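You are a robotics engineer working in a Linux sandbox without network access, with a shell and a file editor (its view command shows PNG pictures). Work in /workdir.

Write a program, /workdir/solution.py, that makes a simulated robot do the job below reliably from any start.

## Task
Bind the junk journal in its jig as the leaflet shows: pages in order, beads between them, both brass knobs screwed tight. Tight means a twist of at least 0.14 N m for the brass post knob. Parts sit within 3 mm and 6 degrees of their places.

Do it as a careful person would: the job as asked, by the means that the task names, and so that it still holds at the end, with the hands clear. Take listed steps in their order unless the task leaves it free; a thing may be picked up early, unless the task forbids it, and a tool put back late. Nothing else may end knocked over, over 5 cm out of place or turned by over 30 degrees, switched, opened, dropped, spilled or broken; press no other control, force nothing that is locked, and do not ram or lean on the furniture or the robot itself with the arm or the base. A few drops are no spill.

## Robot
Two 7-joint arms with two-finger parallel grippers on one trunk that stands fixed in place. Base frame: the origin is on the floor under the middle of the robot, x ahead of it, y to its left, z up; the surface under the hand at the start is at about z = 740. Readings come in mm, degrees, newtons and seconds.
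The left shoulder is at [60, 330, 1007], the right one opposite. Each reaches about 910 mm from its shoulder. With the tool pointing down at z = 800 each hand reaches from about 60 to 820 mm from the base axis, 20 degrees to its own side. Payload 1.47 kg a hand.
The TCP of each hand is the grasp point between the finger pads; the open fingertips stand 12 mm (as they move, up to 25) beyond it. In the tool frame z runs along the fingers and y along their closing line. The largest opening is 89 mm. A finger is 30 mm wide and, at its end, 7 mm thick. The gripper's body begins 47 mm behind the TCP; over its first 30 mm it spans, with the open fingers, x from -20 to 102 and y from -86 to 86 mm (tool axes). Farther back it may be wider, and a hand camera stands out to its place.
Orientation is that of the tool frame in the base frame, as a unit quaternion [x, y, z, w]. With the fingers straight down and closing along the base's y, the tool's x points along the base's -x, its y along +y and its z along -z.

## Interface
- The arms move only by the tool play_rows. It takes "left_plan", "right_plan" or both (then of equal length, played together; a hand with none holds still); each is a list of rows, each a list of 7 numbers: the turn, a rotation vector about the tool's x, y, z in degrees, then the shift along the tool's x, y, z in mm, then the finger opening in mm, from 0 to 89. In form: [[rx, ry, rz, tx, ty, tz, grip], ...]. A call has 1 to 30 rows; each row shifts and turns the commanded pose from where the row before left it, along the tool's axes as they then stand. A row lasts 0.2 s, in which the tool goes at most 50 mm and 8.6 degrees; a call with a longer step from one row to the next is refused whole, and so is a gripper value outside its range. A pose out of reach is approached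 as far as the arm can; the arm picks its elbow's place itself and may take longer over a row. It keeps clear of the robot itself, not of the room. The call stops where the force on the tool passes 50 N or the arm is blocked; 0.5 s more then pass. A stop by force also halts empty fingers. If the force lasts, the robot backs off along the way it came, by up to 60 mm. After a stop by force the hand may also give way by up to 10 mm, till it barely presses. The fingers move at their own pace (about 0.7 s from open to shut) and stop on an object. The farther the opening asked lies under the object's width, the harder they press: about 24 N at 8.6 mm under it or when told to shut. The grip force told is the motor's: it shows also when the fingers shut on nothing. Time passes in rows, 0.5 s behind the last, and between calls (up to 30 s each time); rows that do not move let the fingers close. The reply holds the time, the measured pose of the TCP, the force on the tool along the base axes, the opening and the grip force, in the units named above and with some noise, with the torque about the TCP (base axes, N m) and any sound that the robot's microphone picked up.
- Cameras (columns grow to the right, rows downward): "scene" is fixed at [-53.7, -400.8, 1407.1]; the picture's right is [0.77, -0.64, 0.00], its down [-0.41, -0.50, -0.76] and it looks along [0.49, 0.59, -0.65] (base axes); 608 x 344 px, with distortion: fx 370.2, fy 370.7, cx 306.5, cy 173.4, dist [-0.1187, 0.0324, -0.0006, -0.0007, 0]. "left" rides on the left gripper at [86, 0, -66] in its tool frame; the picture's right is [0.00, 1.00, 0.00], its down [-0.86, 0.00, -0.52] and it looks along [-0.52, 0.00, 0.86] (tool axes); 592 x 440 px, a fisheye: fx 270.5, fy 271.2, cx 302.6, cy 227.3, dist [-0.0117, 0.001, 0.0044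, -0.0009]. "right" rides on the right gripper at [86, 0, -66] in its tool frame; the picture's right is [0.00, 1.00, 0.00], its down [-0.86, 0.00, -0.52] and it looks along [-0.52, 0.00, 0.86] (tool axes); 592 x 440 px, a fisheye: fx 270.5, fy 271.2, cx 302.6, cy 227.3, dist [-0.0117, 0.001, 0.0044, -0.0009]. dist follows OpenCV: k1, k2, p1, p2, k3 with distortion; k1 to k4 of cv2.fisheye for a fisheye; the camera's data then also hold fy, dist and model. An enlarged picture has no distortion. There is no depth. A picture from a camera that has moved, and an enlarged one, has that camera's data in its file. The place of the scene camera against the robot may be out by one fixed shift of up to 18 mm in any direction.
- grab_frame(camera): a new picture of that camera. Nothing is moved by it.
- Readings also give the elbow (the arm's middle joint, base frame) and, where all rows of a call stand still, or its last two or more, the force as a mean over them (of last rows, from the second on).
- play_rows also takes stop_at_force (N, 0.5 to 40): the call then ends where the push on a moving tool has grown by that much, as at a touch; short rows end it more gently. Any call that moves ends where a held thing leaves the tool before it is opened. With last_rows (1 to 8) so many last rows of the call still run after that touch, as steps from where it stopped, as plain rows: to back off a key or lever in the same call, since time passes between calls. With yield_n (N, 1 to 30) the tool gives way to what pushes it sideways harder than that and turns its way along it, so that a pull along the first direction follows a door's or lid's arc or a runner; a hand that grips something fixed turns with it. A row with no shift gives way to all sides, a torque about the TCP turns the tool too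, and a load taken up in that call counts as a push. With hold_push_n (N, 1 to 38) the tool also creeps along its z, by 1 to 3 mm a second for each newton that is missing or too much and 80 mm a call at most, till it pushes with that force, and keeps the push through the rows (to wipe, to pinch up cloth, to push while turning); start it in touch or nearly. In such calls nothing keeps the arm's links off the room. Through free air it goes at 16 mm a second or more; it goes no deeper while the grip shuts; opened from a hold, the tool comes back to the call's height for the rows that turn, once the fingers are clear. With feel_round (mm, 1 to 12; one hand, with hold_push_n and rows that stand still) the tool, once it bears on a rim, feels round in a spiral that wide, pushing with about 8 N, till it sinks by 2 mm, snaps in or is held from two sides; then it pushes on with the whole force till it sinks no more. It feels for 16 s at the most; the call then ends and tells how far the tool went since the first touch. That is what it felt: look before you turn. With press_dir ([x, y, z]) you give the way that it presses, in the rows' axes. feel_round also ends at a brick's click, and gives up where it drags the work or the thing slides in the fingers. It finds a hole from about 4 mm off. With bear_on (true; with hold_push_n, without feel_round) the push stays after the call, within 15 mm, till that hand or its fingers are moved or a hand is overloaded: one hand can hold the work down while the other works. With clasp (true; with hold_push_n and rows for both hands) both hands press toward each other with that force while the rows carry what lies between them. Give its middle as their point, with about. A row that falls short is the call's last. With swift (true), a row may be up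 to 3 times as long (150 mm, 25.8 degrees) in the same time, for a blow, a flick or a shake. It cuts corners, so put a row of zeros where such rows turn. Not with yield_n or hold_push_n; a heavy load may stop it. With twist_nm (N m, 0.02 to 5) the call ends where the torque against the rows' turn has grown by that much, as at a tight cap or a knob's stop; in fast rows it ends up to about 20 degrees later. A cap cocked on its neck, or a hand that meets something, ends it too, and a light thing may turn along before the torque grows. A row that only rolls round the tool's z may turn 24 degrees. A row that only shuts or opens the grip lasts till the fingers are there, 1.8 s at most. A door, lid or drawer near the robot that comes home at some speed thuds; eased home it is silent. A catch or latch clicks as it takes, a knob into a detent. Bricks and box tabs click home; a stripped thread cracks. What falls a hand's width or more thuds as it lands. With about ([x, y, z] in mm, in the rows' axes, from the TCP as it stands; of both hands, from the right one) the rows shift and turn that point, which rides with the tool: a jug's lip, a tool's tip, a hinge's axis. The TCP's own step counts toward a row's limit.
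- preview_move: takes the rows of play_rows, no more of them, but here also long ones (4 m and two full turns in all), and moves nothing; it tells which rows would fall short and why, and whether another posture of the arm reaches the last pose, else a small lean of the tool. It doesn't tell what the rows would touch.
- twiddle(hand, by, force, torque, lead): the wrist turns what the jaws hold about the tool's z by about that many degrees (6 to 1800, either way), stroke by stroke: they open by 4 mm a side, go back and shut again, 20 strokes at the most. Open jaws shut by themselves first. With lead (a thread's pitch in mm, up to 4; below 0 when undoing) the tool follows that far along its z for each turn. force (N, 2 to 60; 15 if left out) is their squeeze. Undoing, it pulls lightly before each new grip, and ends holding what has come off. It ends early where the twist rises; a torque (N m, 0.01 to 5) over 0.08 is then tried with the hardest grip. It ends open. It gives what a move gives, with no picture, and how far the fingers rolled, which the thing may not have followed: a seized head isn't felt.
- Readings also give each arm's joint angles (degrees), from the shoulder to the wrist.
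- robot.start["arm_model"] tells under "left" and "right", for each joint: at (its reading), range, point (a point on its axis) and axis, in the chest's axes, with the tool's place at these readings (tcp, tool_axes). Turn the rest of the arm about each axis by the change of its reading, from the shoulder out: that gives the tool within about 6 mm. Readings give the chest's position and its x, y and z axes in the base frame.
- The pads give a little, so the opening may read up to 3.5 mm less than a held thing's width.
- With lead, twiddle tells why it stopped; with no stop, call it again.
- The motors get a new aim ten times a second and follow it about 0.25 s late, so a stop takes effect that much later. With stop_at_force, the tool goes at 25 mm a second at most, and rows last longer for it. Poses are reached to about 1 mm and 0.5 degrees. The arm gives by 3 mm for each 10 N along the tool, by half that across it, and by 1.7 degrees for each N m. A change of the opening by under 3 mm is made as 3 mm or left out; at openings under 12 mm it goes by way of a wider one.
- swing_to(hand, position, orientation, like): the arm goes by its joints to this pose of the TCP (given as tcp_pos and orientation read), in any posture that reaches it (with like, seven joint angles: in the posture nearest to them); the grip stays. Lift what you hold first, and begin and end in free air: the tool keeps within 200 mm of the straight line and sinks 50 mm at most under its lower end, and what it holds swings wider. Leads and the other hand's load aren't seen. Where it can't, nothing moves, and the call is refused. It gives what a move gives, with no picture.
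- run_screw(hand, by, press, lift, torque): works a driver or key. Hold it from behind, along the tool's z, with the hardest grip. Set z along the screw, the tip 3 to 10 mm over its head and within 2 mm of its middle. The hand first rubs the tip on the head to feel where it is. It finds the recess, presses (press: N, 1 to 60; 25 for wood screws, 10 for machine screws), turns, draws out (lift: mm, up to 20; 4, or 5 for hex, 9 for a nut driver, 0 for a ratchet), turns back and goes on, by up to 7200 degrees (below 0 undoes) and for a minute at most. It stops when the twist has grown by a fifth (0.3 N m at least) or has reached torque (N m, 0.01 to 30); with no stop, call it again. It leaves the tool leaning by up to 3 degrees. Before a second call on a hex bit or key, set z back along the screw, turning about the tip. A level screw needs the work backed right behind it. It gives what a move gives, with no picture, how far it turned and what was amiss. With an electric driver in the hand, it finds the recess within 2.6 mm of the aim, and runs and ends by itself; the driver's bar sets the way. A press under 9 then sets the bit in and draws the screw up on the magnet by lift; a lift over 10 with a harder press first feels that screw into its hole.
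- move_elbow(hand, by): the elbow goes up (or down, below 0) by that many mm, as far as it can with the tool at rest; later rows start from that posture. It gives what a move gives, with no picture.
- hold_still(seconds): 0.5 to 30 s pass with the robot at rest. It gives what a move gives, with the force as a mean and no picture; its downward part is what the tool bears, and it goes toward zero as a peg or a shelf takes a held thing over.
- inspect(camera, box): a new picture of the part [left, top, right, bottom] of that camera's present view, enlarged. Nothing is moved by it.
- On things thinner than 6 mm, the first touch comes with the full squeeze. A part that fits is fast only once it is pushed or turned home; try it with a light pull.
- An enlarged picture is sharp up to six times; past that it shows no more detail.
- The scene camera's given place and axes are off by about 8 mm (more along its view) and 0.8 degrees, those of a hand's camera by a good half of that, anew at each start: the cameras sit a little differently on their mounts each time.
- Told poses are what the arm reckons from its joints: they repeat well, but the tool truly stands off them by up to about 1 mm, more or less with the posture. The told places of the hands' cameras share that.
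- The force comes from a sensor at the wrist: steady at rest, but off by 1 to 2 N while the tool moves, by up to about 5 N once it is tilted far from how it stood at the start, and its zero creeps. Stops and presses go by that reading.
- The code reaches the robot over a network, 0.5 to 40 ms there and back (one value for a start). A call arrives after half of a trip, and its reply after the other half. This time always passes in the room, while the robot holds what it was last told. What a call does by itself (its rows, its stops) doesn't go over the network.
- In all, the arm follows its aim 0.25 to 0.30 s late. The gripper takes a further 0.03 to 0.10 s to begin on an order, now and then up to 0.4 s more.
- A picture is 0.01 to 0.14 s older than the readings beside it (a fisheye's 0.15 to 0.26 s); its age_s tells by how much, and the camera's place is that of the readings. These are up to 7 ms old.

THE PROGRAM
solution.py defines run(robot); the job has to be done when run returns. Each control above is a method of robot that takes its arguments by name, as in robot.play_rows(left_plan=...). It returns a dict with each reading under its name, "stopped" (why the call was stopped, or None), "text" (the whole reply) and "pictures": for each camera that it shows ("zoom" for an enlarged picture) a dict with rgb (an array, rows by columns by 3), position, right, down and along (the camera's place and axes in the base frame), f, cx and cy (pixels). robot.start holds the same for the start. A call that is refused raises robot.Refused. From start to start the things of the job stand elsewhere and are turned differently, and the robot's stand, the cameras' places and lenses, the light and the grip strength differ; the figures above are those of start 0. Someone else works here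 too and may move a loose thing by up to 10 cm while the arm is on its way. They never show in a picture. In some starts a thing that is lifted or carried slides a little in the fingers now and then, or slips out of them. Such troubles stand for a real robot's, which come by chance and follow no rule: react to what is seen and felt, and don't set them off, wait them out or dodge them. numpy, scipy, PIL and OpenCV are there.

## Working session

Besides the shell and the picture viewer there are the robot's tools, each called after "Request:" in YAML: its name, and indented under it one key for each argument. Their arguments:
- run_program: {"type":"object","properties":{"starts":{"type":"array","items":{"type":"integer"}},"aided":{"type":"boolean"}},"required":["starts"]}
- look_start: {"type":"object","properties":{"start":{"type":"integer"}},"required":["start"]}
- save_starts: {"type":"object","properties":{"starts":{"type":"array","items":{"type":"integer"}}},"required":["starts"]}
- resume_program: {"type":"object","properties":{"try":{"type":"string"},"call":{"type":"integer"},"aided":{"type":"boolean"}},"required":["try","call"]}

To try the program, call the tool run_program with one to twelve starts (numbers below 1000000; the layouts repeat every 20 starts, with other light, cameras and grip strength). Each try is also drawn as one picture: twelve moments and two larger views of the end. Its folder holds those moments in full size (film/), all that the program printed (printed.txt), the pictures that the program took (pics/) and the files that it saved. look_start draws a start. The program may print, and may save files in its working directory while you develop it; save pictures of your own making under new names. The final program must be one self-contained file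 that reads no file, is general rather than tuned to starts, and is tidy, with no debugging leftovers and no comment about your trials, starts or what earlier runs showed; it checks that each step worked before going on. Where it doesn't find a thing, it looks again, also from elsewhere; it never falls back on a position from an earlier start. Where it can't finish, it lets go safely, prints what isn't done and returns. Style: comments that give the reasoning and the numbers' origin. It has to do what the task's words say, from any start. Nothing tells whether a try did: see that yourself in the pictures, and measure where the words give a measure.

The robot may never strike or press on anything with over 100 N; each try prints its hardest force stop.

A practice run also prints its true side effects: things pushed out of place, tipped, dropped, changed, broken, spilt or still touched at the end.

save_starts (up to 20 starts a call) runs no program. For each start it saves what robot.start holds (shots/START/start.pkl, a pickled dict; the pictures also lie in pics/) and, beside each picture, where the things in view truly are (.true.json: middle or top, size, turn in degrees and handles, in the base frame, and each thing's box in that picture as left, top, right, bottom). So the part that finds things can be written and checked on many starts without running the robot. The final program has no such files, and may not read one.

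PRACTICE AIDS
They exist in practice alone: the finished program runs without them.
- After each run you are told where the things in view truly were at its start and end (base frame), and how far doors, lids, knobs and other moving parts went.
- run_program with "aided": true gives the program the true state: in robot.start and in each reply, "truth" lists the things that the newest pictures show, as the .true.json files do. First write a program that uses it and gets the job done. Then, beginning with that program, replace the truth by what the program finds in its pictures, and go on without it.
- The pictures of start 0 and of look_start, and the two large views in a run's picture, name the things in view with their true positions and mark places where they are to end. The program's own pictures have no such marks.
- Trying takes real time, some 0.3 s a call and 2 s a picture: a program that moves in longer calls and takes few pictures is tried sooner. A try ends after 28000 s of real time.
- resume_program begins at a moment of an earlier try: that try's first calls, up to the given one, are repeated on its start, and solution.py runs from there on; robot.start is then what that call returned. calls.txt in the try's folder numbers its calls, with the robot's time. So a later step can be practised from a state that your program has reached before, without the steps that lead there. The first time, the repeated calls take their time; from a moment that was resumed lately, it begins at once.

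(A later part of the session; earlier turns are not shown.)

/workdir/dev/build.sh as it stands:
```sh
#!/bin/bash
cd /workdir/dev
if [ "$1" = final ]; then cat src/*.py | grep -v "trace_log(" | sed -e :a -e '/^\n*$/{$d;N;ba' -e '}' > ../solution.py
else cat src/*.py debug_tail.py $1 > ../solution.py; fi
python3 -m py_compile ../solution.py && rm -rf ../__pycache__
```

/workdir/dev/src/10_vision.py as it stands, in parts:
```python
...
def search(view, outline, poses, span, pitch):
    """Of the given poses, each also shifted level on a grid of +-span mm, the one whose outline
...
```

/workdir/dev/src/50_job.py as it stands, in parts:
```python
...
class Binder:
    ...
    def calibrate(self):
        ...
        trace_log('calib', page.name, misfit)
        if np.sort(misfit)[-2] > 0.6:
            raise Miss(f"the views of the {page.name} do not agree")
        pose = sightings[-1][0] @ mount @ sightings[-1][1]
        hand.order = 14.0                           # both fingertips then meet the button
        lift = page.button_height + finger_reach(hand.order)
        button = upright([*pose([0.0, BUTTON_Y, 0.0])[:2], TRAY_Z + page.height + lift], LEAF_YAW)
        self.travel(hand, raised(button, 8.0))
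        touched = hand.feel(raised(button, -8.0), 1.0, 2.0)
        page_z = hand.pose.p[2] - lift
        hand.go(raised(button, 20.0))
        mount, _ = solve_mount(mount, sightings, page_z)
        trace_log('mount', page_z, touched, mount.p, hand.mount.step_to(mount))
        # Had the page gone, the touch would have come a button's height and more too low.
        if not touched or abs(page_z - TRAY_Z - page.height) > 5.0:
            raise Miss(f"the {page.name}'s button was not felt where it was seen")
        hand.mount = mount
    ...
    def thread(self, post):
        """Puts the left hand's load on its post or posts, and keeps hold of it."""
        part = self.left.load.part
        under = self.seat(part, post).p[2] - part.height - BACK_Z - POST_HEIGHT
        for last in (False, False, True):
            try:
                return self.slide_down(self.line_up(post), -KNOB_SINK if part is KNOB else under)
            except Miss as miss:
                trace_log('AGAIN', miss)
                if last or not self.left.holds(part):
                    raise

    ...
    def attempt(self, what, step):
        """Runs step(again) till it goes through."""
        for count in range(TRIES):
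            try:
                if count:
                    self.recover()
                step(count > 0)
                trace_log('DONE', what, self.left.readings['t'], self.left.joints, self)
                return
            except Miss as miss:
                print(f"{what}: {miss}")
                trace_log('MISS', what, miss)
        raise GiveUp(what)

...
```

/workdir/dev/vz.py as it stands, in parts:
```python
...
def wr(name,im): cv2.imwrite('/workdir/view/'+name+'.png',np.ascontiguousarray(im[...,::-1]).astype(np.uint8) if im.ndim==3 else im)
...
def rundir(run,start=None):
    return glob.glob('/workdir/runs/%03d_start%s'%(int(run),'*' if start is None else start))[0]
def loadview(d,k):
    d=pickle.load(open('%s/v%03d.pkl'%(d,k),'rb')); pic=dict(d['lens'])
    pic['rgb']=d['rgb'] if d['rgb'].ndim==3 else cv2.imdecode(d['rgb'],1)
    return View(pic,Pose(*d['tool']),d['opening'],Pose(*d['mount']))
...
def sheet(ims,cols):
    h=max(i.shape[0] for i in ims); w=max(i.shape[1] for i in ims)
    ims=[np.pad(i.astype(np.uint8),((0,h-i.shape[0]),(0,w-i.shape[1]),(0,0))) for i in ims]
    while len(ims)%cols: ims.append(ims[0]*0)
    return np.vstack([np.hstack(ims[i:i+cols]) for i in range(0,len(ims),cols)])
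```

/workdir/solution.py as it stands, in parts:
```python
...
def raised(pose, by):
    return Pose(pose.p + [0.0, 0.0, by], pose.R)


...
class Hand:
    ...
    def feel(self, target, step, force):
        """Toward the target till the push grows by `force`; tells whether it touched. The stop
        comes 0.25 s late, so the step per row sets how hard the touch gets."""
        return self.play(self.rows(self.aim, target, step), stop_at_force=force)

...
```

```bash
cd /workdir/runs/057_start42; head -30 log.txt | cut -c1-200; sed -n 20,46p poses.txt | cut -c1-220; sed -n 34,42p calls.txt | cut -c1-300
```

```text
#0 survey -172.60 {'cream page': [418, 421, 750], 'pink page': [319, 590, 750], 'blue page': [443, 569, 750], 'brown page': [294, 441, 750], 'front cover': [435, 9, 750], 'back cover': [429, 225, 750]
#2 DONE parking the right hand 12.20 [65.5, -23.0, -36.3, 118.2, -13.6, 80.7, -146.3] 
#6   guess blue page 0.86 [451.26 622.41 748.  ] -12.00
#8   measure blue page [-3.72  0.44  1.82  0.55 -0.21  2.39] [1. 1. 1. 1.]
#8   tint [0.43 0.53 0.05 0.71 0.32]
#13   measure blue page [-1.4  -4.69 -0.66 -0.05  0.23  0.03] [1. 1. 1. 1.]
#13   tint [0.43 0.53 0.06 0.7  0.32]
#18   measure blue page [ 0.15 -0.82  0.34  0.48  0.13 -0.09] [1. 1. 1. 1.]
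#18   tint [0.42 0.52 0.06 0.7  0.33]
#21   measure blue page [0.13 1.46 0.46 0.47 0.03 0.16] [1. 1. 1. 1.]
#21   tint [0.42 0.53 0.06 0.7  0.32]
#24   measure blue page [-0.19 -0.66 -0.13  0.57  0.06  0.  ] [1. 1. 1. 1.]
#24   tint [0.43 0.54 0.05 0.7  0.31]
#27   measure blue page [ 3.2  -5.35 -0.69  0.12  0.23 -0.08] [1. 1. 1. 1.]
#27   tint [0.43 0.53 0.06 0.7  0.32]
#30   measure blue page [ 6.37  0.39 -0.46 -0.3  -0.01  0.11] [1. 1. 1. 1.]
#30   tint [0.43 0.53 0.06 0.71 0.32]
#33   measure blue page [ 2.23  5.79  0.91 -0.14 -0.34 -0.06] [1. 1. 1. 1.]
#33   tint [0.42 0.53 0.06 0.7  0.32]
#36   measure blue page [ 0.22  0.26 -1.11 -0.24 -0.39 -0.02] [1. 1. 1. 1.]
#36   tint [0.42 0.53 0.07 0.69 0.31]
#36 calib blue page [0.37 0.25 0.38 0.26 0.27 0.43 0.45 0.34]
#38 STOP stopped in row 13 (left hand): the force on the tool passed its limit at 50 N (the readings are from after the stop); the commanded pose is now the measured one
#39 mount 748.20 True [ 85.03  -5.42 -65.79] [-1.81 -5.76  0.56  0.13  0.4  -0.15]
#39 DONE calibrating the camera 64.10 [-13.1, 8.6, -14.3, 137.6, 3.7, 34.0, 59.9] 
#45   jig [0.13 1.38 0.   0.   0.   0.16] [0.98 1.   0.75 0.54 0.71 0.17]
#45 DONE finding the jig 76.40 [24.0, -6.3, -12.6, 138.7, -1.7, 47.6, -147.6] 
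#47   guess bead [(False, True, 271, -45, 755), (False, True, 323, -44, 755), (False, True, 323, -96, 755), (False, True, 254, -94, 755)]
#49   measure bead [-0.19  1.1   1.07  0.    0.    0.  ] [1.   1.   0.96 0.89]
#49   grasp 60.00 0.02
20 hold_still left 35.0 [437.1 574.2 944. ] 90.0 88.8 [-16.7, -2.6, -16.1, 123.8, -0.8, 58.6, -122.4] [-0.2, 0.0, 0.0] [0.0, -0.03, 0.0]
21 inspect left None [437.1 574.2 944. ] 90.0 88.8 [-16.7, -2.6, -16.1, 123.8, -0.8, 58.6, -122.4] [-0.2, 0.0, 0.0] [0.0, -0.03, 0.0]
22 play_rows left 37.4 [547.1 599.9 863.5] 90.0 88.8 [-17.1, 23.3, -13.4, 104.7, 6.7, 52.7, -123.5] [-0.3, 0.0, 0.0] [0.01, -0.04, 0.0]
23 hold_still left 38.9 [547.2 599.9 863.6] 90.0 88.8 [-17.1, 23.3, -13.4, 104.7, 6.7, 52.7, -123.5] [-0.1, -0.1, 0.0] [0.02, -0.01, 0.0]
24 inspect left None [547.2 599.9 863.6] 90.0 88.8 [-17.1, 23.3, -13.4, 104.7, 6.7, 52.7, -123.5] [-0.1, -0.1, 0.0] [0.02, -0.01, 0.0]
25 play_rows left 42.0 [409.7 582.7 864.1] 149.9 88.8 [-12.6, 1.2, -23.3, 134.0, 0.7, 44.7, -66.4] [0.0, -0.1, 0.0] [0.01, 0.01, 0.0]
26 hold_still left 43.6 [409.8 582.6 864.1] 149.9 88.8 [-12.6, 1.3, -23.3, 134.0, 0.7, 44.7, -66.4] [-0.2, 0.0, -0.1] [0.01, -0.02, 0.0]
27 inspect left None [409.8 582.6 864.1] 149.9 88.8 [-12.6, 1.3, -23.3, 134.0, 0.7, 44.7, -66.4] [-0.2, 0.0, -0.1] [0.01, -0.02, 0.0]
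28 play_rows left 46.8 [448.5 496.3 882.8] -150.0 88.8 [-6.9, -2.3, -16.1, 134.3, -1.1, 48.1, 7.7] [-0.1, -0.2, -0.3] [0.03, -0.01, 0.01]
29 hold_still left 48.3 [448.4 496.6 882.8] -150.0 88.8 [-7.0, -2.3, -16.1, 134.3, -1.1, 48.1, 7.6] [0.1, -0.2, 0.0] [0.03, 0.02, 0.0]
30 inspect left None [448.4 496.6 882.8] -150.0 88.8 [-7.0, -2.3, -16.1, 134.3, -1.1, 48.1, 7.6] [0.1, -0.2, 0.0] [0.03, 0.02, 0.0]
31 play_rows left 51.5 [347.1 530.4 864.1] -90.1 88.8 [-18.0, -14.4, -17.1, 149.9, -6.0, 44.2, 59.6] [0.0, -0.2, 0.1] [0.05, 0.0, 0.0]
32 hold_still left 53.0 [347.2 530.4 864.1] -90.2 88.8 [-18.0, -14.4, -17.1, 149.9, -6.0, 44.2, 59.6] [-0.1, -0.2, 0.1] [0.04, -0.01, 0.0]
33 inspect left None [347.2 530.4 864.1] -90.2 88.8 [-18.0, -14.4, -17.1, 149.9, -6.0, 44.2, 59.6] [-0.1, -0.2, 0.1] [0.04, -0.01, 0.0]
34 play_rows left 55.8 [549.4 535.9 864. ] -90.2 88.8 [-12.0, 18.6, -11.6, 111.2, 4.8, 50.7, 63.8] [0.0, -0.2, -0.1] [0.05, 0.01, 0.01]
35 hold_still left 57.3 [549.3 536.  864.1] -90.2 88.8 [-12.0, 18.6, -11.6, 111.2, 4.7, 50.7, 63.8] [0.0, -0.2, -0.1] [0.04, 0.0, 0.01]
36 inspect left None [549.3 536.  864.1] -90.2 88.8 [-12.0, 18.6, -11.6, 111.2, 4.7, 50.7, 63.8] [0.0, -0.2, -0.1] [0.04, 0.0, 0.01]
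37 play_rows left 59.8 [436.9 527.8 790.3] -89.8 13.7 [-13.4, 10.2, -14.0, 138.1, 4.6, 32.0, 59.2] [-0.1, -0.2, 0.0] [0.03, 0.0, 0.01]
38 play_rows left 63.0 [437.8 528.  782.6] -89.8 13.7 [-13.5, 11.7, -13.7, 137.8, 5.2, 31.0, 58.8] [-0.5, -0.6, 1.5] [0.07, -0.06, 0.01]
39 play_rows left 64.1 [437.8 528.2 802.3] -89.7 13.7 [-13.1, 8.6, -14.3, 137.6, 3.7, 34.0, 59.9] [-0.3, 0.0, -0.1] [0.0, -0.04, 0.0]
40 play_rows left 70.7 [439.8 279.5 918.1] 49.6 13.7 [18.9, -13.5, -10.9, 139.4, -3.4, 53.7, -120.0] [-0.3, 0.0, -0.2] [0.0, -0.04, 0.0]
41 play_rows left 72.9 [439.3 226.1 929.2] 2.5 13.7 [27.1, -12.2, -11.2, 136.1, -3.0, 55.9, -159.7] [-0.2, 0.2, 0.0] [-0.01, -0.04, 0.0]
42 grab_frame left None [439.3 226.1 929.2] 2.5 13.7 [27.1, -12.2, -11.2, 136.1, -3.0, 55.9, -159.7] [-0.2, 0.2, 0.0] [-0.01, -0.04, 0.0]
43 play_rows left 74.9 [452.7 251.  882.4] 19.7 13.7 [24.0, -6.3, -12.6, 138.7, -1.7, 47.6, -147.6] [-0.4, 0.0, 0.2] [-0.01, -0.06, 0.02]
44 hold_still left 76.4 [452.7 250.9 882.4] 19.7 13.7 [24.0, -6.3, -12.6, 138.7, -1.7, 47.6, -147.6] [-0.4, -0.2, 0.3] [0.02, -0.06, 0.02]
45 inspect left None [452.7 250.9 882.4] 19.7 13.7 [24.0, -6.3, -12.6, 138.7, -1.7, 47.6, -147.6] [-0.4, -0.2, 0.3] [0.02, -0.06, 0.02]
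46 play_rows left 79.4 [303.4 -49.5 930.3] -0.0 13.7 [44.5, -1.3, 12.8, 124.7, 0.2, 56.5, -122.9] [-0.2, -0.3, -0.1] [0.06, -0.02, 0.01]
34 55.8 s play_rows
35 57.3 s hold_still
36 57.3 s inspect
37 59.8 s play_rows
38 63.0 s play_rows
39 64.1 s play_rows
40 70.7 s play_rows
41 72.9 s play_rows
42 72.9 s grab_frame
```

View /workdir/runs/057_start42/film.png

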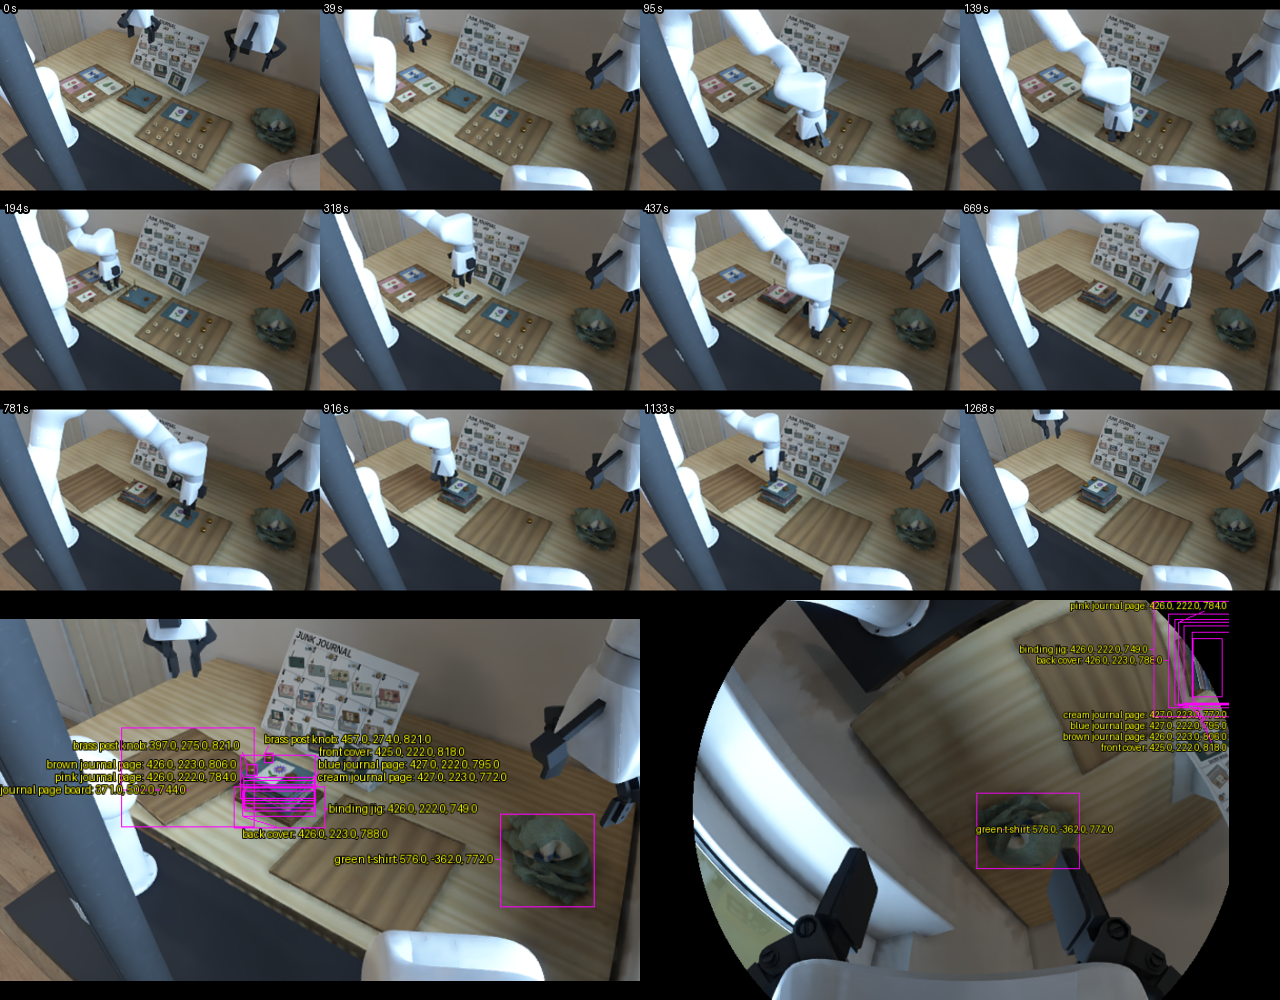

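```bash
cd /workdir/dev; cat > x_a.py <<'E'

def run(robot):
    out = open('exp.txt', 'w')
    def say(*a, **k): print(*a, file=out, flush=True, **k)
    R = dict(robot.start)
    say(R['left_tcp_pos'], R['left_force'], R['left_joint angles'])
    def play(rows, **o):
        r = robot.play_rows(left_plan=[[0,0,0,0,0,z,14.0] for z in rows], **o)
        say(len(rows), o, r['t'], r['left_tcp_pos'], r['left_force'], r['left_joint angles'], r['stopped']); return r
    z0 = R['left_tcp_pos'][2]
    for k in range(10):
        r = play([1.0]*16, stop_at_force=2.0)
        if k == 0: say(r['text'])
        play([round(r['left_tcp_pos'][2]-z0,1), 0, 0])
    for k in range(12):
        play([1.0, 0, 0]) if k < 10 else play([-10.0, 0])
E
./build.sh x_a.py; cd ../runs; for d in 057_* 053_*; do n=$(grep -m1 " mount " $d/log.txt | cut -d' ' -f1 | tr -d '#'); echo $d $(sed -n "$((n-2)),$((n-1))p" $d/poses.txt | awk '{print $4,$5,$6,$7,$8, $(NF-5),$(NF-4),$(NF-3)}'); done
```

```text
057_start30 62.0 [489.4 467.9 790.8] -89.8 [0.0, 0.1, -0.1] 65.4 [489.8 468.3 782.2] -89.8 [0.0, 0.4, 1.1]
057_start31 61.9 [477.7 458.7 790.6] -89.9 [-0.3, -0.5, 0.3] 65.0 [478.2 457.9 782.2] -89.9 [-0.5, -0.3, 0.6]
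057_start32 72.4 [436.5 542.8 790.8] -89.8 [0.0, 0.3, -0.2] 76.3 [437.6 543.2 781.6] -89.8 [0.0, 0.2, 0.7]
057_start33 65.8 [430. 493.3 790.1] -90.1 [-0.1, -0.5, -0.1] 68.5 [430.8 493.3 782. ] [0.1, -0.2, 0.2]
057_start35 66.5 [504.9 402.1 790. ] [0.2, 0.2, 0.2] 69.1 [504.2 402. 782. ] [0.1, 0.0, 0.2]
057_start36 63.5 [457.4 514.3 790.6] -89.8 [0.2, -0.3, -0.3] 66.3 [457.6 514.6 782.3] -89.8 [0.0, -0.1, 0.3]
057_start37 77.0 [426.6 604.3 790.7] -89.9 [-0.1, 0.0, -0.1] 79.6 [427.8 604. 782.6] -89.8 [0.4, 0.1, 0.6]
057_start38 59.9 [447.4 437.5 790.6] -89.8 [-0.1, 0.0, 0.0] 62.8 [448.2 437.9 782.5] -89.8 [-0.1, -0.3, 0.5]
057_start42 59.8 [436.9 527.8 790.3] -89.8 [-0.1, -0.2, 0.0] 63.0 [437.8 528. 782.6] -89.8 [-0.5, -0.6, 1.5]
057_start44 56.1 [533.4 263.7 790.5] -89.7 [0.0, 0.2, -0.1] 59.6 [534.3 263.9 782.4] -90.2 [-0.3, 1.0, 3.6]
057_start47 68.0 [444. 543.5 790.4] -90.2 [0.0, -0.3, 0.1] 70.8 [444.5 543.6 781.8] -90.2 [-0.2, 0.0, 1.4]
057_start49 64.5 [538.3 371.7 790.8] -89.8 [-0.2, 0.2, 0.0] 67.9 [539. 372. 781.6] -89.8 [0.1, 0.3, 0.0]
053_start20 64.2 [427.7 529. 790.1] -90.0 [0.0, -0.1, -0.3] 67.6 [429. 527.8 782.2] -90.0 [-0.1, 0.2, 1.3]
053_start21 65.2 [409. 547.3 790.3] -90.0 [0.0, 0.1, 0.0] 68.0 [410.2 547.2 782.4] -90.0 [0.1, 0.2, 0.4]
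053_start22 52.9 [435.5 526.3 790.5] -90.2 [0.2, 0.1, 0.0] 55.7 [436. 526.6 781.8] -90.2 [0.1, -0.2, 0.1]
053_start23 49.8 [489.4 362.4 790.2] -90.0 [-0.2, 0.0, 0.1] 53.1 [489.9 362.7 782. ] [-0.8, 0.8, 2.3]
053_start24 51.6 [533.6 263.9 791.1] -90.2 [-0.1, 0.3, 0.4] 54.7 [533.5 264.3 782.3] -90.2 [0.1, 0.7, 1.2]
053_start25 50.8 [459.9 391.4 790. ] [0.1, 0.1, 0.4] 54.5 [460.7 391.6 782. ] [-0.1, 0.4, 1.9]
053_start26 63.3 [474.1 478.1 791.1] -90.2 [-0.1, 0.3, 0.2] 66.7 [475.9 477.1 781.9] -90.2 [-0.2, 0.5, 0.5]
053_start27 63.1 [444.5 543.5 790.1] -90.0 [-0.2, -0.4, -0.2] 65.7 [444.8 543.8 782. ] [-0.1, -0.4, 0.0]
053_start28 59.2 [495.6 430.3 791.7] -90.0 [-0.2, -0.3, 0.1] 62.8 [497.3 431.3 782.2] -90.0 [-0.5, 0.1, 1.6]
053_start29 56.0 [538.9 372.3 791.1] -90.0 [0.1, 0.5, 0.2] 59.0 [540.1 372.7 782.3] -90.0 [0.0, 0.4, 0.7]
053_start34 62.4 [439.6 521.4 790.1] -90.3 [0.3, -0.1, 0.2] 65.2 [440.2 522. 782.4] -90.3 [-0.4, -0.6, 0.3]
053_start39 64.7 [415.5 553.5 790.8] -89.9 [-0.2, -0.1, -0.1] 67.9 [416.5 553.9 781.4] -90.0 [0.0, 0.1, 0.8]
```

Request:
resume_program:
  try: "057_start42"
  call: 37

```text
start 42: the program ran to its end; ended at 113 s after 32 calls; force stops 1, the hardest at 50 N; side effects: none; picture: runs/058_start42/film.png
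truly, at the start (base frame, mm): spacer bead middle [270.0, 60.0, 750.0], turned -90.0 degrees; spacer bead middle [270.0, 8.0, 750.0], turned -90.0 degrees; cream journal page middle [418.0, 418.0, 751.0], turned -100.0 degrees; spacer bead middle [270.0, -44.0, 750.0], turned -90.0 degrees; spacer bead middle [253.0, -94.0, 750.0], turned 123.0 degrees; pink journal page middle [317.0, 587.0, 751.0], turned -100.0 degrees; spacer bead middle [270.0, -148.0, 750.0], turned -90.0 degrees; spacer bead middle [322.0, 60.0, 750.0], turned -90.0 degrees; blue journal page middle [443.0, 566.0, 751.0], turned -100.0 degrees; spacer bead middle [322.0, 8.0, 750.0], turned -90.0 degrees; spacer bead middle [322.0, -44.0, 750.0], turned -90.0 degrees; brown journal page middle [292.0, 440.0, 751.0], turned -100.0 degrees; spacer bead middle [322.0, -96.0, 750.0], turned -90.0 degrees; spacer bead middle [322.0, -148.0, 750.0], turned -90.0 degrees; front cover middle [435.0, 5.0, 753.0], turned -90.0 degrees; brass post knob middle [405.0, -120.0, 752.0], turned 90.0 degrees
truly, at the end (base frame, mm): spacer bead middle [270.0, 60.0, 750.0], turned -90.0 degrees; spacer bead middle [270.0, 8.0, 750.0], turned -90.0 degrees; cream journal page middle [418.0, 418.0, 751.0], turned -100.0 degrees; spacer bead middle [270.0, -44.0, 750.0], turned -90.0 degrees; spacer bead middle [253.0, -94.0, 750.0], turned 123.0 degrees; pink journal page middle [317.0, 587.0, 751.0], turned -100.0 degrees; spacer bead middle [270.0, -148.0, 750.0], turned -90.0 degrees; spacer bead middle [322.0, 60.0, 750.0], turned -90.0 degrees; blue journal page middle [443.0, 569.0, 751.0], turned -99.0 degrees; spacer bead middle [322.0, 8.0, 750.0], turned -90.0 degrees; spacer bead middle [322.0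, -44.0, 750.0], turned -90.0 degrees; brown journal page middle [292.0, 440.0, 751.0], turned -100.0 degrees; spacer bead middle [322.0, -96.0, 750.0], turned -90.0 degrees; spacer bead middle [322.0, -148.0, 750.0], turned -90.0 degrees; front cover middle [435.0, 5.0, 753.0], turned -90.0 degrees; brass post knob middle [405.0, -120.0, 752.0], turned 90.0 degrees
```

```bash
cd /workdir/runs/058_start42; cut -c1-330 exp.txt
```

```text
[436.7, 527.7, 790.3] [-0.1, -0.2, 0.0] [-13.4, 10.2, -14.0, 138.1, 4.6, 32.0, 59.2]
16 {'stop_at_force': 2.0} 62.9 [438.0, 528.2, 782.6] [-0.5, -0.7, 1.5] [-13.5, 11.7, -13.7, 137.9, 5.2, 30.9, 58.7] stopped in row 13 (left hand): the force on the tool passed its limit at 50 N (the readings are from after the stop); the commanded pose is now the measured one
t: 62.9
left_tcp_pos: [438.0, 528.2, 782.6]
left_orientation: [0.706, 0.708, -0.001, -0.001]
left_force: [-0.5, -0.7, 1.5]
left_wrist_torque: [0.03, -0.02, 0.01]
left_grip_width: 13.7
left_grasp_force: 0.1
left_joint angles: [-13.5, 11.7, -13.7, 137.9, 5.2, 30.9, 58.7]
left_elbow: [162.8, 368.0, 1284.1]
right_tcp_pos: [309.5, -352.3, 1096.8]
right_orientation: [0.288, 0.958, 0.001, 0.0]
right_force: [0.2, 0.0, 0.1]
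right_wrist_torque: [0.01, 0.03, 0.0]
right_grip_width: 88.8
right_grasp_force: 0.0
right_joint angles: [27.5, -47.8, -18.9, 131.4, -13.8, 94.6, -133.1]
right_elbow: [-95.1, -429.8, 1241.0]
left joints allow a turn about the tool's z of: [280.0, -150.0]
chest position: [-0.0, 0.2, 1006.9]
chest axes: [[1.0, 0.0, 0.0], [0.0, 1.0, 0.0], [0.0, 0.0, 1.0]]
stops so far: 1, the hardest at 50 N
stopped in row 13 (left hand): the force on the tool passed its limit at 50 N (the readings are from after the stop); the commanded pose is now the measured one
3 {} 64.0 [437.8, 528.5, 790.4] [-0.3, -0.1, -0.2] [-13.4, 10.4, -14.0, 137.8, 4.7, 32.1, 59.1] None
16 {'stop_at_force': 2.0} 66.8 [438.8, 529.0, 782.4] [-0.4, -0.3, 0.0] [-13.5, 11.8, -13.8, 137.6, 5.4, 30.9, 58.6] stopped in row 11 (left hand): the force on the tool changed by as much as was asked; the commanded pose now lies on the row's line, as far along as the tool got
3 {} 67.9 [438.4, 528.9, 790.4] [-0.2, -0.1, -0.2] [-13.3, 10.5, -14.0, 137.7, 4.7, 32.1, 59.1] None
16 {'stop_at_force': 2.0} 70.8 [438.1, 528.6, 782.7] [-0.2, -0.3, -0.2] [-13.5, 11.7, -13.8, 137.8, 5.3, 30.9, 58.6] stopped in row 12 (left hand): the force on the tool changed by as much as was asked; the commanded pose now lies on the row's line, as far along as the tool got
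3 {} 71.9 [437.7, 528.6, 790.4] [-0.2, -0.1, -0.2] [-13.3, 10.5, -14.1, 137.8, 4.7, 32.0, 59.1] None
16 {'stop_at_force': 2.0} 74.5 [438.5, 529.1, 782.4] [-0.1, 0.1, 0.1] [-13.4, 11.8, -13.9, 137.7, 5.4, 30.9, 58.6] stopped in row 10 (left hand): the force on the tool changed by as much as was asked; the commanded pose now lies on the row's line, as far along as the tool got
3 {} 75.7 [438.1, 528.9, 790.1] [-0.1, 0.0, 0.1] [-13.3, 10.5, -14.2, 137.8, 4.7, 32.1, 59.0] None
16 {'stop_at_force': 2.0} 78.2 [437.9, 528.2, 782.2] [-0.3, 0.0, 0.4] [-13.3, 11.7, -13.9, 137.9, 5.3, 30.8, 58.7] stopped in row 10 (left hand): the force on the tool changed by as much as was asked; the commanded pose now lies on the row's line, as far along as the tool got
3 {} 79.4 [438.4, 528.4, 791.0] [-0.3, -0.3, -0.2] [-13.2, 10.4, -14.2, 137.7, 4.7, 32.2, 59.1] None
16 {'stop_at_force': 2.0} 82.2 [437.9, 528.2, 782.6] [-0.1, -0.2, 0.1] [-13.3, 11.7, -14.0, 137.9, 5.4, 30.8, 58.6] stopped in row 12 (left hand): the force on the tool changed by as much as was asked; the commanded pose now lies on the row's line, as far along as the tool got
3 {} 83.4 [438.6, 528.7, 790.3] [-0.3, 0.0, -0.1] [-13.1, 10.5, -14.2, 137.7, 4.8, 32.1, 59.1] None
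16 {'stop_at_force': 2.0} 86.3 [438.4, 528.7, 782.7] [0.1, -0.2, 0.1] [-13.2, 11.7, -14.0, 137.8, 5.4, 30.8, 58.6] stopped in row 12 (left hand): the force on the tool changed by as much as was asked; the commanded pose now lies on the row's line, as far along as the tool got
3 {} 87.4 [437.9, 528.2, 789.9] [-0.5, -0.2, 0.1] [-13.1, 10.5, -14.3, 137.8, 4.8, 32.0, 59.1] None
16 {'stop_at_force': 2.0} 90.5 [438.0, 528.3, 782.6] [-0.4, 0.3, 1.9] [-13.2, 11.7, -14.1, 137.8, 5.4, 30.9, 58.6] stopped in row 13 (left hand): the force on the tool changed by as much as was asked; the commanded pose now lies on the row's line, as far along as the tool got
3 {} 91.6 [438.0, 528.6, 789.8] [-0.3, -0.2, 0.3] [-13.0, 10.5, -14.4, 137.8, 4.8, 32.0, 59.0] None
16 {'stop_at_force': 2.0} 94.3 [438.4, 529.1, 783.0] [-0.4, -0.2, 0.2] [-13.1, 11.8, -14.1, 137.8, 5.5, 30.8, 58.6] stopped in row 11 (left hand): the force on the tool changed by as much as was asked; the commanded pose now lies on the row's line, as far along as the tool got
3 {} 95.5 [437.8, 528.3, 789.9] [-0.1, 0.0, 0.1] [-13.0, 10.5, -14.4, 137.8, 4.8, 32.0, 59.0] None
16 {'stop_at_force': 2.0} 98.1 [438.7, 528.7, 782.7] [-0.1, -0.1, 0.4] [-13.1, 11.8, -14.2, 137.8, 5.5, 30.9, 58.5] stopped in row 11 (left hand): the force on the tool changed by as much as was asked; the commanded pose now lies on the row's line, as far along as the tool got
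3 {} 99.3 [437.8, 528.5, 790.1] [0.1, -0.3, 0.2] [-12.9, 10.5, -14.5, 137.8, 4.8, 32.0, 59.0] None
3 {} 100.4 [437.5, 528.5, 789.0] [-0.1, 0.0, 0.2] [-12.9, 10.6, -14.4, 137.8, 4.9, 31.9, 59.0] None
3 {} 101.6 [437.8, 528.3, 788.2] [-0.2, -0.3, 0.3] [-13.0, 10.8, -14.4, 137.9, 5.0, 31.7, 58.9] None
3 {} 102.7 [437.7, 528.1, 787.2] [0.0, 0.0, 0.3] [-13.0, 10.9, -14.4, 137.9, 5.1, 31.6, 58.8] None
3 {} 103.9 [437.6, 528.3, 786.0] [-0.1, 0.0, 0.2] [-13.0, 11.1, -14.3, 137.9, 5.2, 31.4, 58.8] None
3 {} 105.0 [437.6, 528.3, 784.8] [0.0, -0.1, 0.1] [-13.0, 11.2, -14.3, 137.9, 5.2, 31.2, 58.7] None
3 {} 106.2 [438.4, 528.8, 784.3] [-0.1, -0.3, 0.2] [-13.1, 11.6, -14.3, 137.7, 5.4, 31.1, 58.6] None
3 {} 107.3 [438.5, 528.9, 783.1] [-0.3, -0.3, 0.2] [-13.1, 11.7, -14.2, 137.8, 5.5, 30.9, 58.5] None
3 {} 108.4 [438.7, 528.9, 782.9] [-0.3, -0.2, 0.7] [-13.1, 11.7, -14.2, 137.8, 5.5, 30.9, 58.5] None
3 {} 109.6 [437.9, 528.4, 782.7] [-0.1, -0.1, 2.8] [-13.1, 11.7, -14.2, 138.0, 5.5, 30.7, 58.5] None
3 {} 110.7 [438.4, 528.4, 782.7] [-0.3, -0.3, 4.9] [-13.0, 11.8, -14.2, 137.8, 5.4, 30.8, 58.6] None
2 {} 111.7 [438.1, 528.6, 790.3] [-0.1, -0.4, 0.0] [-12.8, 10.5, -14.5, 137.8, 4.8, 32.1, 59.0] None
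2 {} 112.6 [437.7, 528.4, 799.9] [-0.4, -0.1, 0.3] [-12.7, 9.0, -14.8, 137.6, 4.0, 33.6, 59.6] None
```

```bash
cd /workdir/dev; cat > x_a.py <<'E'

def run(robot):
    import re
    out = open('exp.txt', 'w')
    def say(*a, **k): print(*a, file=out, flush=True, **k)
    R = dict(robot.start)
    p0 = np.array(R['left_tcp_pos']); A = Rotation.from_quat(R['left_orientation']).as_matrix()
    for step, force in ((0.5, 2.0), (1.0, 2.0), (0.5, 1.5), (0.5, 2.0), (1.0, 2.0)):
        res = []
        for k in range(12):
            r = robot.play_rows(left_plan=[[0,0,0,0,0,step,14.0]] * int(15 / step), stop_at_force=force)
            m = re.search(r'row (\d+)', r['stopped'] or '')
            res.append('%.1f%s/%.1f/%.0f' % (int(m[1]) * step if m else -1, '!' if 'limit' in (r['stopped'] or '') else '', r['left_tcp_pos'][2] - 782.5, r['left_force'][2]))
            d = A.T @ (p0 - r['left_tcp_pos'])
            robot.play_rows(left_plan=[[0,0,0,*np.round(d,1).tolist(),14.0]] + [[0,0,0,0,0,0,14.0]] * 2)
        say(step, force, *res)
E
./build.sh x_a.py
```

```text
(no output)
```

Request:
resume_program:
  try: "057_start42"
  call: 37

```text
start 42: the program ran to its end; ended at 372 s after 120 calls; force stops 0; side effects: none; picture: runs/059_start42/film.png
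truly, at the start (base frame, mm): spacer bead middle [270.0, 60.0, 750.0], turned -90.0 degrees; spacer bead middle [270.0, 8.0, 750.0], turned -90.0 degrees; cream journal page middle [418.0, 418.0, 751.0], turned -100.0 degrees; spacer bead middle [270.0, -44.0, 750.0], turned -90.0 degrees; spacer bead middle [253.0, -94.0, 750.0], turned 123.0 degrees; pink journal page middle [317.0, 587.0, 751.0], turned -100.0 degrees; spacer bead middle [270.0, -148.0, 750.0], turned -90.0 degrees; spacer bead middle [322.0, 60.0, 750.0], turned -90.0 degrees; blue journal page middle [443.0, 566.0, 751.0], turned -100.0 degrees; spacer bead middle [322.0, 8.0, 750.0], turned -90.0 degrees; spacer bead middle [322.0, -44.0, 750.0], turned -90.0 degrees; brown journal page middle [292.0, 440.0, 751.0], turned -100.0 degrees; spacer bead middle [322.0, -96.0, 750.0], turned -90.0 degrees; spacer bead middle [322.0, -148.0, 750.0], turned -90.0 degrees; front cover middle [435.0, 5.0, 753.0], turned -90.0 degrees; brass post knob middle [405.0, -120.0, 752.0], turned 90.0 degrees
truly, at the end (base frame, mm): spacer bead middle [270.0, 60.0, 750.0], turned -90.0 degrees; spacer bead middle [270.0, 8.0, 750.0], turned -90.0 degrees; cream journal page middle [418.0, 418.0, 751.0], turned -100.0 degrees; spacer bead middle [270.0, -44.0, 750.0], turned -90.0 degrees; spacer bead middle [253.0, -94.0, 750.0], turned 123.0 degrees; pink journal page middle [317.0, 587.0, 751.0], turned -100.0 degrees; spacer bead middle [270.0, -148.0, 750.0], turned -90.0 degrees; spacer bead middle [322.0, 60.0, 750.0], turned -90.0 degrees; blue journal page middle [439.0, 568.0, 751.0], turned -101.0 degrees; spacer bead middle [322.0, 8.0, 750.0], turned -90.0 degrees; spacer bead middle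 [322.0, -44.0, 750.0], turned -90.0 degrees; brown journal page middle [292.0, 440.0, 751.0], turned -100.0 degrees; spacer bead middle [322.0, -96.0, 750.0], turned -90.0 degrees; spacer bead middle [322.0, -148.0, 750.0], turned -90.0 degrees; front cover middle [435.0, 5.0, 753.0], turned -90.0 degrees; brass post knob middle [405.0, -120.0, 752.0], turned 90.0 degrees
```

```bash
cat /workdir/runs/059_start42/exp.txt
```

```text
0.5 2.0 9.5/0.0/0 9.5/-0.2/-0 10.5/0.0/0 11.5/0.1/0 9.0/-0.2/1 10.5/0.4/1 9.0/0.0/1 10.0/0.0/0 9.5/0.2/1 10.0/0.5/0 8.5/-0.1/1 10.5/0.2/1
1.0 2.0 10.0/-0.1/0 13.0/0.2/4 11.0/0.2/0 11.0/0.1/0 13.0/0.0/1 10.0/0.4/0 12.0/0.3/1 11.0/0.3/0 13.0/0.1/0 11.0/-0.1/0 12.0/0.0/0 12.0/0.0/1
0.5 1.5 11.0/0.0/2 10.5/-0.1/1 10.5/0.1/0 11.5/0.0/0 11.0/-0.2/1 11.5/0.0/0 10.0/0.1/1 11.0/0.0/0 12.0/-0.2/2 12.0/-0.1/1 11.5/-0.1/1 11.5/0.0/0
0.5 2.0 12.0/-0.1/3 10.5/-0.1/0 11.5/0.0/1 10.5/0.0/0 11.5/-0.1/0 11.0/0.0/0 11.0/-0.1/0 10.5/0.0/0 10.0/0.1/0 11.5/0.0/0 11.5/-0.1/0 11.0/0.0/-0
1.0 2.0 13.0/0.0/-0 12.0/0.0/0 12.0/-0.1/-0 14.0/-0.1/0 13.0/-0.1/-0 12.0/-0.1/2 13.0/-0.1/0 14.0/0.0/3 11.0/0.0/0 13.0/-0.1/1 13.0/-0.1/0 13.0/-0.2/0
```

```bash
cd /workdir/dev; python3 - <<'E'
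def sub(f,a,b):
    s=open(f).read(); assert s.count(a)==1,(f,a,s.count(a)); open(f,'w').write(s.replace(a,b))
sub('src/50_job.py','''        touched = hand.feel(raised(button, -8.0), 1.0, 2.0)''','''        touched = hand.feel(raised(button, -6.0), 0.5, 2.0)''')
sub('src/50_job.py','''        """Runs step(again) till it goes through."""''','''        """Runs step(again) till it goes through. A fit that breaks down on a picture with nothing
        in it counts as a miss too."""''')
sub('src/50_job.py','''            except Miss as miss:
                print(f"{what}: {miss}")''','''            except (Miss, ValueError, IndexError, cv2.error) as miss:
                print(f"{what}: {miss}")''')
E
./build.sh final; cd ..; wc -l solution.py; awk 'length>100{print FILENAME": "FNR}' solution.py; grep -nE "trace_log|open\(|pickle|/workdir|truth|\btrial|\bstarts? [0-9]|earlier run" solution.py; sed -n '/    def line_up/,$p' solution.py
```

```text
1728 solution.py
    def line_up(self, post):
        """Brings the load over its post and measures how it sits in the fingers by now. Returns
        the tool's pose as a function of the gap between the load and the post's top."""
        hand, load = self.left, self.left.load
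        part, is_leaf = load.part, isinstance(load.part, Leaf)
        axes, aside, tops = self.jig.R, np.zeros(3), [self.post_top(0), self.post_top(1)]
        if not is_leaf:
            tops = [tops[post]]
            yaw = hand.easy_yaw(tops[0], BEAD_YAW) if part is BEAD else self.wound_yaw(post)
            # Held 18 mm past the post, it leaves the post in the camera's sight.
            axes, aside = spin(yaw - load.held.inverse().yaw), spin(yaw) @ [18.0, 0.0, 0.0]

        def tool(gap, shift=np.zeros(3)):
            place = np.mean(tops, axis=0) + shift + [0.0, 0.0, gap + part.height]
            return Pose(place, axes) @ load.held.inverse()

        self.carry(hand, tool(POST_GAP, aside))
        guess = hand.pose @ load.held
        feet = np.array(tops) - [0.0, 0.0, self.bare]
        view = hand.close_up([*guess(extent(part)), *tops, *feet], 5.0)
        seen = measure(view, part, guess, 4.0, 2.0)
        if not seen:
            raise Miss(f"the {part.name} no longer sits square in the fingers")
        load.held = hand.pose.inverse() @ seen
        if not is_leaf:
            top = measure_post(view, tops[0], min(self.bare, 15.0))
            if top is None:
                raise Miss("the post is not where it was")
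            self.jig, tops = Pose(self.jig.p + top - tops[0], self.jig.R), [top]
        return tool

    def slide_down(self, tool, rest):
        """Lowers the load along the post till it rests, at the gap `rest`. Where it catches on
        the way, a small circle in the air just above lines it up, or nudges the loose jig."""
        hand, name = self.left, self.left.load.part.name
        hand.go(tool(POST_GAP - 3.0))
        hand.go(tool(5.0))
        free = hand.push
        # Slowly over the post's end and the ledge 11 mm under it, where its thread stops.
        stages = [(-14.0, 1.0), (rest + 4.0, 4.0)] if rest < -24.0 else [(rest + 2.2, 1.0)]
        for gap, step in stages:
            for radius in (0.8, 0.8, 1.3, 1.8, None):
                caught = hand.feel(tool(gap), step, 2.0 + step / 2) or hand.push > free + 1.5
                if not caught:
                    break
                if radius is None:
                    raise Miss(f"the {name} caught on the post")
                hand.stir(at_height(tool(0.0), hand.pose.p[2] - 1.5), radius)
        touched = hand.feel(tool(rest - 4.0), 1.0, 3.0)
        if not touched or abs(hand.pose.p[2] - tool(rest).p[2]) > 2.5:
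            raise Miss(f"the {name} did not come to rest where it should")

    def thread(self, post):
        """Puts the left hand's load on its post or posts, and keeps hold of it."""
        part = self.left.load.part
        under = self.seat(part, post).p[2] - part.height - BACK_Z - POST_HEIGHT
        for last in (False, False, True):
            try:
                return self.slide_down(self.line_up(post), -KNOB_SINK if part is KNOB else under)
            except Miss as miss:
                if last or not self.left.holds(part):
                    raise

    def sight_seated(self, part, post):
        """The part's pose if it is seen on its post; a knob may still be up on its thread."""
        seat = self.seat(part, post)
        slack = POST_HEIGHT - self.level - KNOB_SINK if part is KNOB else 0.0
        guess, yaw = raised(seat, slack / 2), self.left.pose.yaw
        # A leaf that has fallen on the posts may stand up by 60 mm over them.
        height = SWING_Z + 76.0 - seat.p[2] if isinstance(part, Leaf) else 170.0
        for more in (0.0, 90.0, -90.0):
            self.look_down_on(seat(middle_of(part)), height, yaw + more)
            view = self.left.close_up(guess(extent(part)), 10.0)
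            seen = measure(view, part, guess, 4.0, 2.0 if isinstance(part, Leaf) else 0.0)
            if seen and (abs(seen.p - guess.p) < [2.5, 2.5, 2.5 + slack / 2]).all():
                return seen
        return None

    def add(self, part, post, again):
        """One bead or leaf, from the tray onto the stack."""
        # What slips out on its way down the posts may well have fallen into its place.
        if again and self.sight_seated(part, post):
            return
        if again and isinstance(part, Leaf):
            self.lay_out(part)                      # it may lie over the posts
        if again or isinstance(part, Leaf):
            self.sight_posts()
        self.fetch(part)
        self.thread(post)
        self.left.release(part)
        if not self.sight_seated(part, post):
            raise Miss(f"the {part.name} is not seen in its place")

    # ---- the knobs ----

    def wound_yaw(self, post):
        """The yaw at which a stroke begins."""
        return self.left.mid_yaw(self.post_top(post)) + STROKE / 2

    def sight_knob(self, post):
        """Measures the knob on its post. Returns how far it still is from the cover."""
        seat = self.seat(KNOB, post)
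        guess = raised(seat, 2.5)
        seen = measure(self.left.close_up(guess(extent(KNOB)), 10.0), KNOB, guess, 5.0)
        if not seen:
            raise Miss("the knob does not show between the fingers")
        self.jig = Pose(self.jig.p + (seen.p - seat.p) * [1, 1, 0], self.jig.R)
        return seen.p[2] - seat.p[2]

    def close_on_knob(self, post, yaw):
        """Shuts on the knob with the fingertips 3 mm over the cover. It is measured from the
        grip's own pose, as a grip off its middle drags the loose jig round. Returns how far
        the knob still is from the cover."""
        hand = self.left

        def around(lift=0.0):
            tips = self.jig([POST_X[post], 0.0, self.level + 3.0 + lift])
            return upright(tips + [0.0, 0.0, finger_reach(2 * KNOB.radius)], yaw)

        hand.order = 2 * KNOB.radius + FINGER_PLAY
        if np.linalg.norm(hand.pose.p - around().p) > 6.0:
            self.travel(hand, around(26.0))
            self.sight_knob(post)
            hand.go(around(20.0))
            if hand.feel(around(), 2.0, 3.0):
                raise Miss("the fingers met something beside the knob")
        else:
            hand.go(around())
            hand.ease_arm()
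        gap = self.sight_knob(post)
        hand.go(around())
        hand.grip(2 * KNOB.radius - SQUEEZE)
        if not hand.holds(KNOB):
            raise Miss("the knob is not in the fingers")
        return gap

    def fit_knob(self, post, again):
        """Puts a knob on its post and runs it down till it is snug: about six turns."""
        hand = self.left
        if not (again and self.sight_seated(KNOB, post)):
            if again:
                self.find_jig()
            self.fetch(KNOB)
            self.thread(post)
            hand.load = None                        # once it has been turned, it cannot be lifted
            hand.screw(STROKE, np.zeros(3), SNUG_NM)
            hand.release(KNOB)
        home = self.post_top(post)
        for _ in range(14):
            gap = self.close_on_knob(post, self.wound_yaw(post))
            # A stroke drags the loose jig by about a millimetre; the next one takes it back.
            snug = hand.screw(STROKE, np.clip(home - self.post_top(post), -2.0, 2.0), SNUG_NM)
            hand.release(KNOB)
            if snug and gap < 1.6:                  # a stroke's 0.6 mm, and 1 mm of doubt
                return
        raise Miss("the knob does not run down its thread")

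    def twist(self, post):
        """Turns a snug knob till it resists with the full twist. A stroke of 90 degrees takes
        the pads over two facets, should they slip."""
        hand, slips = self.left, False
        for wanted in TIGHT_NM:
            zero = hand.twist
            self.close_on_knob(post, hand.mid_yaw(self.post_top(post)) + 90.0)
            # The stop counts from the twist that shutting on the facets has left.
            hand.roll([3.0] * 30, twist_nm=max(wanted + zero - hand.twist, 0.05))
            resisted = "torque" in (hand.readings["stopped"] or "")
            if resisted:
                # The stop comes late and the robot backs off from it, so the turn is made good.
                # Slipping pads give a tenth more when they are turned briskly.
                hand.roll([3.0, 8.0, 16.0, *[24.0] * 3, 16.0, 8.0, 3.0] if slips else [3.0, 3.0])
                return hand.release(KNOB)
            slips = hand.squeeze < WEAK_GRIP_N
            hand.release(KNOB)
        raise Miss("the knob did not come up to its twist")

    def tighten(self, again):
        if again:
            self.find_jig()
        # Tightening the second knob may ease the first, so each is tried once more.
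        for post in (0, 1, 0, 1):
            self.twist(post)

    # ---- the whole ----

    def recover(self):
        """After a miss: what is still held goes back where it lay, and the hands go clear."""
        for hand in (self.right, self.left):
            if hand.load and hand.holds(hand.load.part):
                self.set_down(hand, hand.load.origin)
            elif hand.load:
                self.last_seen[hand.load.part] = (hand.pose @ hand.load.held)(
                    middle_of(hand.load.part))
                hand.load = None
            elif hand.order < hand.opening - 2.0 or hand.opening < 20.0:
                hand.grip(min(hand.opening + FINGER_PLAY + 2.0, 89.0))
            if hand is self.right:
                self.park(hand)
            else:
                self.travel(hand, at_height(hand.aim, max(hand.aim.p[2], SWING_Z + 5.0)))

    def attempt(self, what, step):
        """Runs step(again) till it goes through. A fit that breaks down on a picture with nothing
        in it counts as a miss too."""
        for count in range(TRIES):
            try:
                if count:
                    self.recover()
                step(count > 0)
                return
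            except (Miss, ValueError, IndexError, cv2.error) as miss:
                print(f"{what}: {miss}")
        raise GiveUp(what)

    def bind(self):
        self.survey()
        self.attempt("parking the right hand", lambda again: self.park(self.right))
        self.attempt("calibrating the camera", lambda again: self.calibrate())
        self.attempt("finding the jig", lambda again: self.find_jig())
        for leaf in LEAVES:
            for post in (0, 1):
                self.attempt(f"bead {post + 1} under the {leaf.name}",
                             partial(self.add, BEAD, post))
            self.attempt(f"the {leaf.name}", partial(self.add, leaf, None))
            self.top_leaf, self.level = leaf, self.level + BEAD.height + leaf.height
        # Both knobs are snug before either is tightened, so that neither drags the cover round.
        for post in (0, 1):
            self.attempt(f"knob {post + 1}", partial(self.fit_knob, post))
        self.attempt("tightening the knobs", self.tighten)

    def withdraw(self):
        """Leaves the hands empty and clear. A load that cannot be put back has been stopped
        by something, so it is let go of there."""
        for _ in range(3):
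            try:
                self.recover()
                return self.park(self.left)
            except Miss as miss:
                print(f"withdrawing: {miss}")
            for hand in (self.left, self.right):
                if hand.load:
                    with suppress(Miss):
                        hand.release(hand.load.part)


def run(robot):
    binder = Binder(robot)
    try:
        binder.bind()
        print("The journal is bound and both knobs are tight.")
    except GiveUp as step:
        print(f"Not done: {step}, and all that comes after it.")
    binder.withdraw()
```

```bash
cd /workdir/dev; ls ../shots/14 ../shots/14/pics 2>/dev/null; grep -n "guess knob\|guess front" ../runs/053_start34/log.txt | head; ls ../runs/053_start34/film
```

```text
../shots/14:
pics
start.pkl

../shots/14/pics:
000_left.json
000_left.png
000_left.true.json
000_right.json
000_right.png
000_right.true.json
000_scene.json
000_scene.png
000_scene.true.json
221:#480   guess front cover 0.86 [434.4  47.2 749. ] -0.00
235:#506   guess knob [(False, True, 463, -128, 759), (False, True, 421, -118, 759), (True, True, 367, 121, 759)]
259:#585   guess knob [(False, True, 421, -119, 759)]
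00_0s.png
01_47s.png
02_85s.png
03_139s.png
04_226s.png
05_315s.png
06_485s.png
07_631s.png
08_780s.png
09_968s.png
10_1131s.png
11_1346s.png
```

```bash
cd /workdir/dev; cp ../solution.py /workdir/dev/final_a.py; cat > t.py <<'E'
from vz import *
ims=[]
for run,s in ((53,34),(57,30)):
    d=rundir(run,s)
    ks=sorted(int(v.split('/v')[-1][:-4]) for v in glob.glob(d+'/v[0-9]*.pkl'))
    L=[l for l in open(d+'/log.txt') if 'DONE finding the jig' in l][0]; n=int(L.split()[0][1:])
    k=max(k for k in ks if k<n)   # wide view over the jig
    v=loadview(d,k); print(d,k,v.rgb.shape)
    ims.append(cv2.resize(v.rgb,None,fx=1.0,fy=1.0))
    sc=cv2.imread(d+'/film/00_0s.png')[...,::-1]; print(sc.shape); ims.append(sc.astype(np.float32))
wr('a',sheet(ims,2))
E
python3 t.py
```

```text
/workdir/runs/053_start34 52 (440, 592, 3)
(400, 640, 3)
/workdir/runs/057_start30 45 (440, 592, 3)
(400, 640, 3)
```

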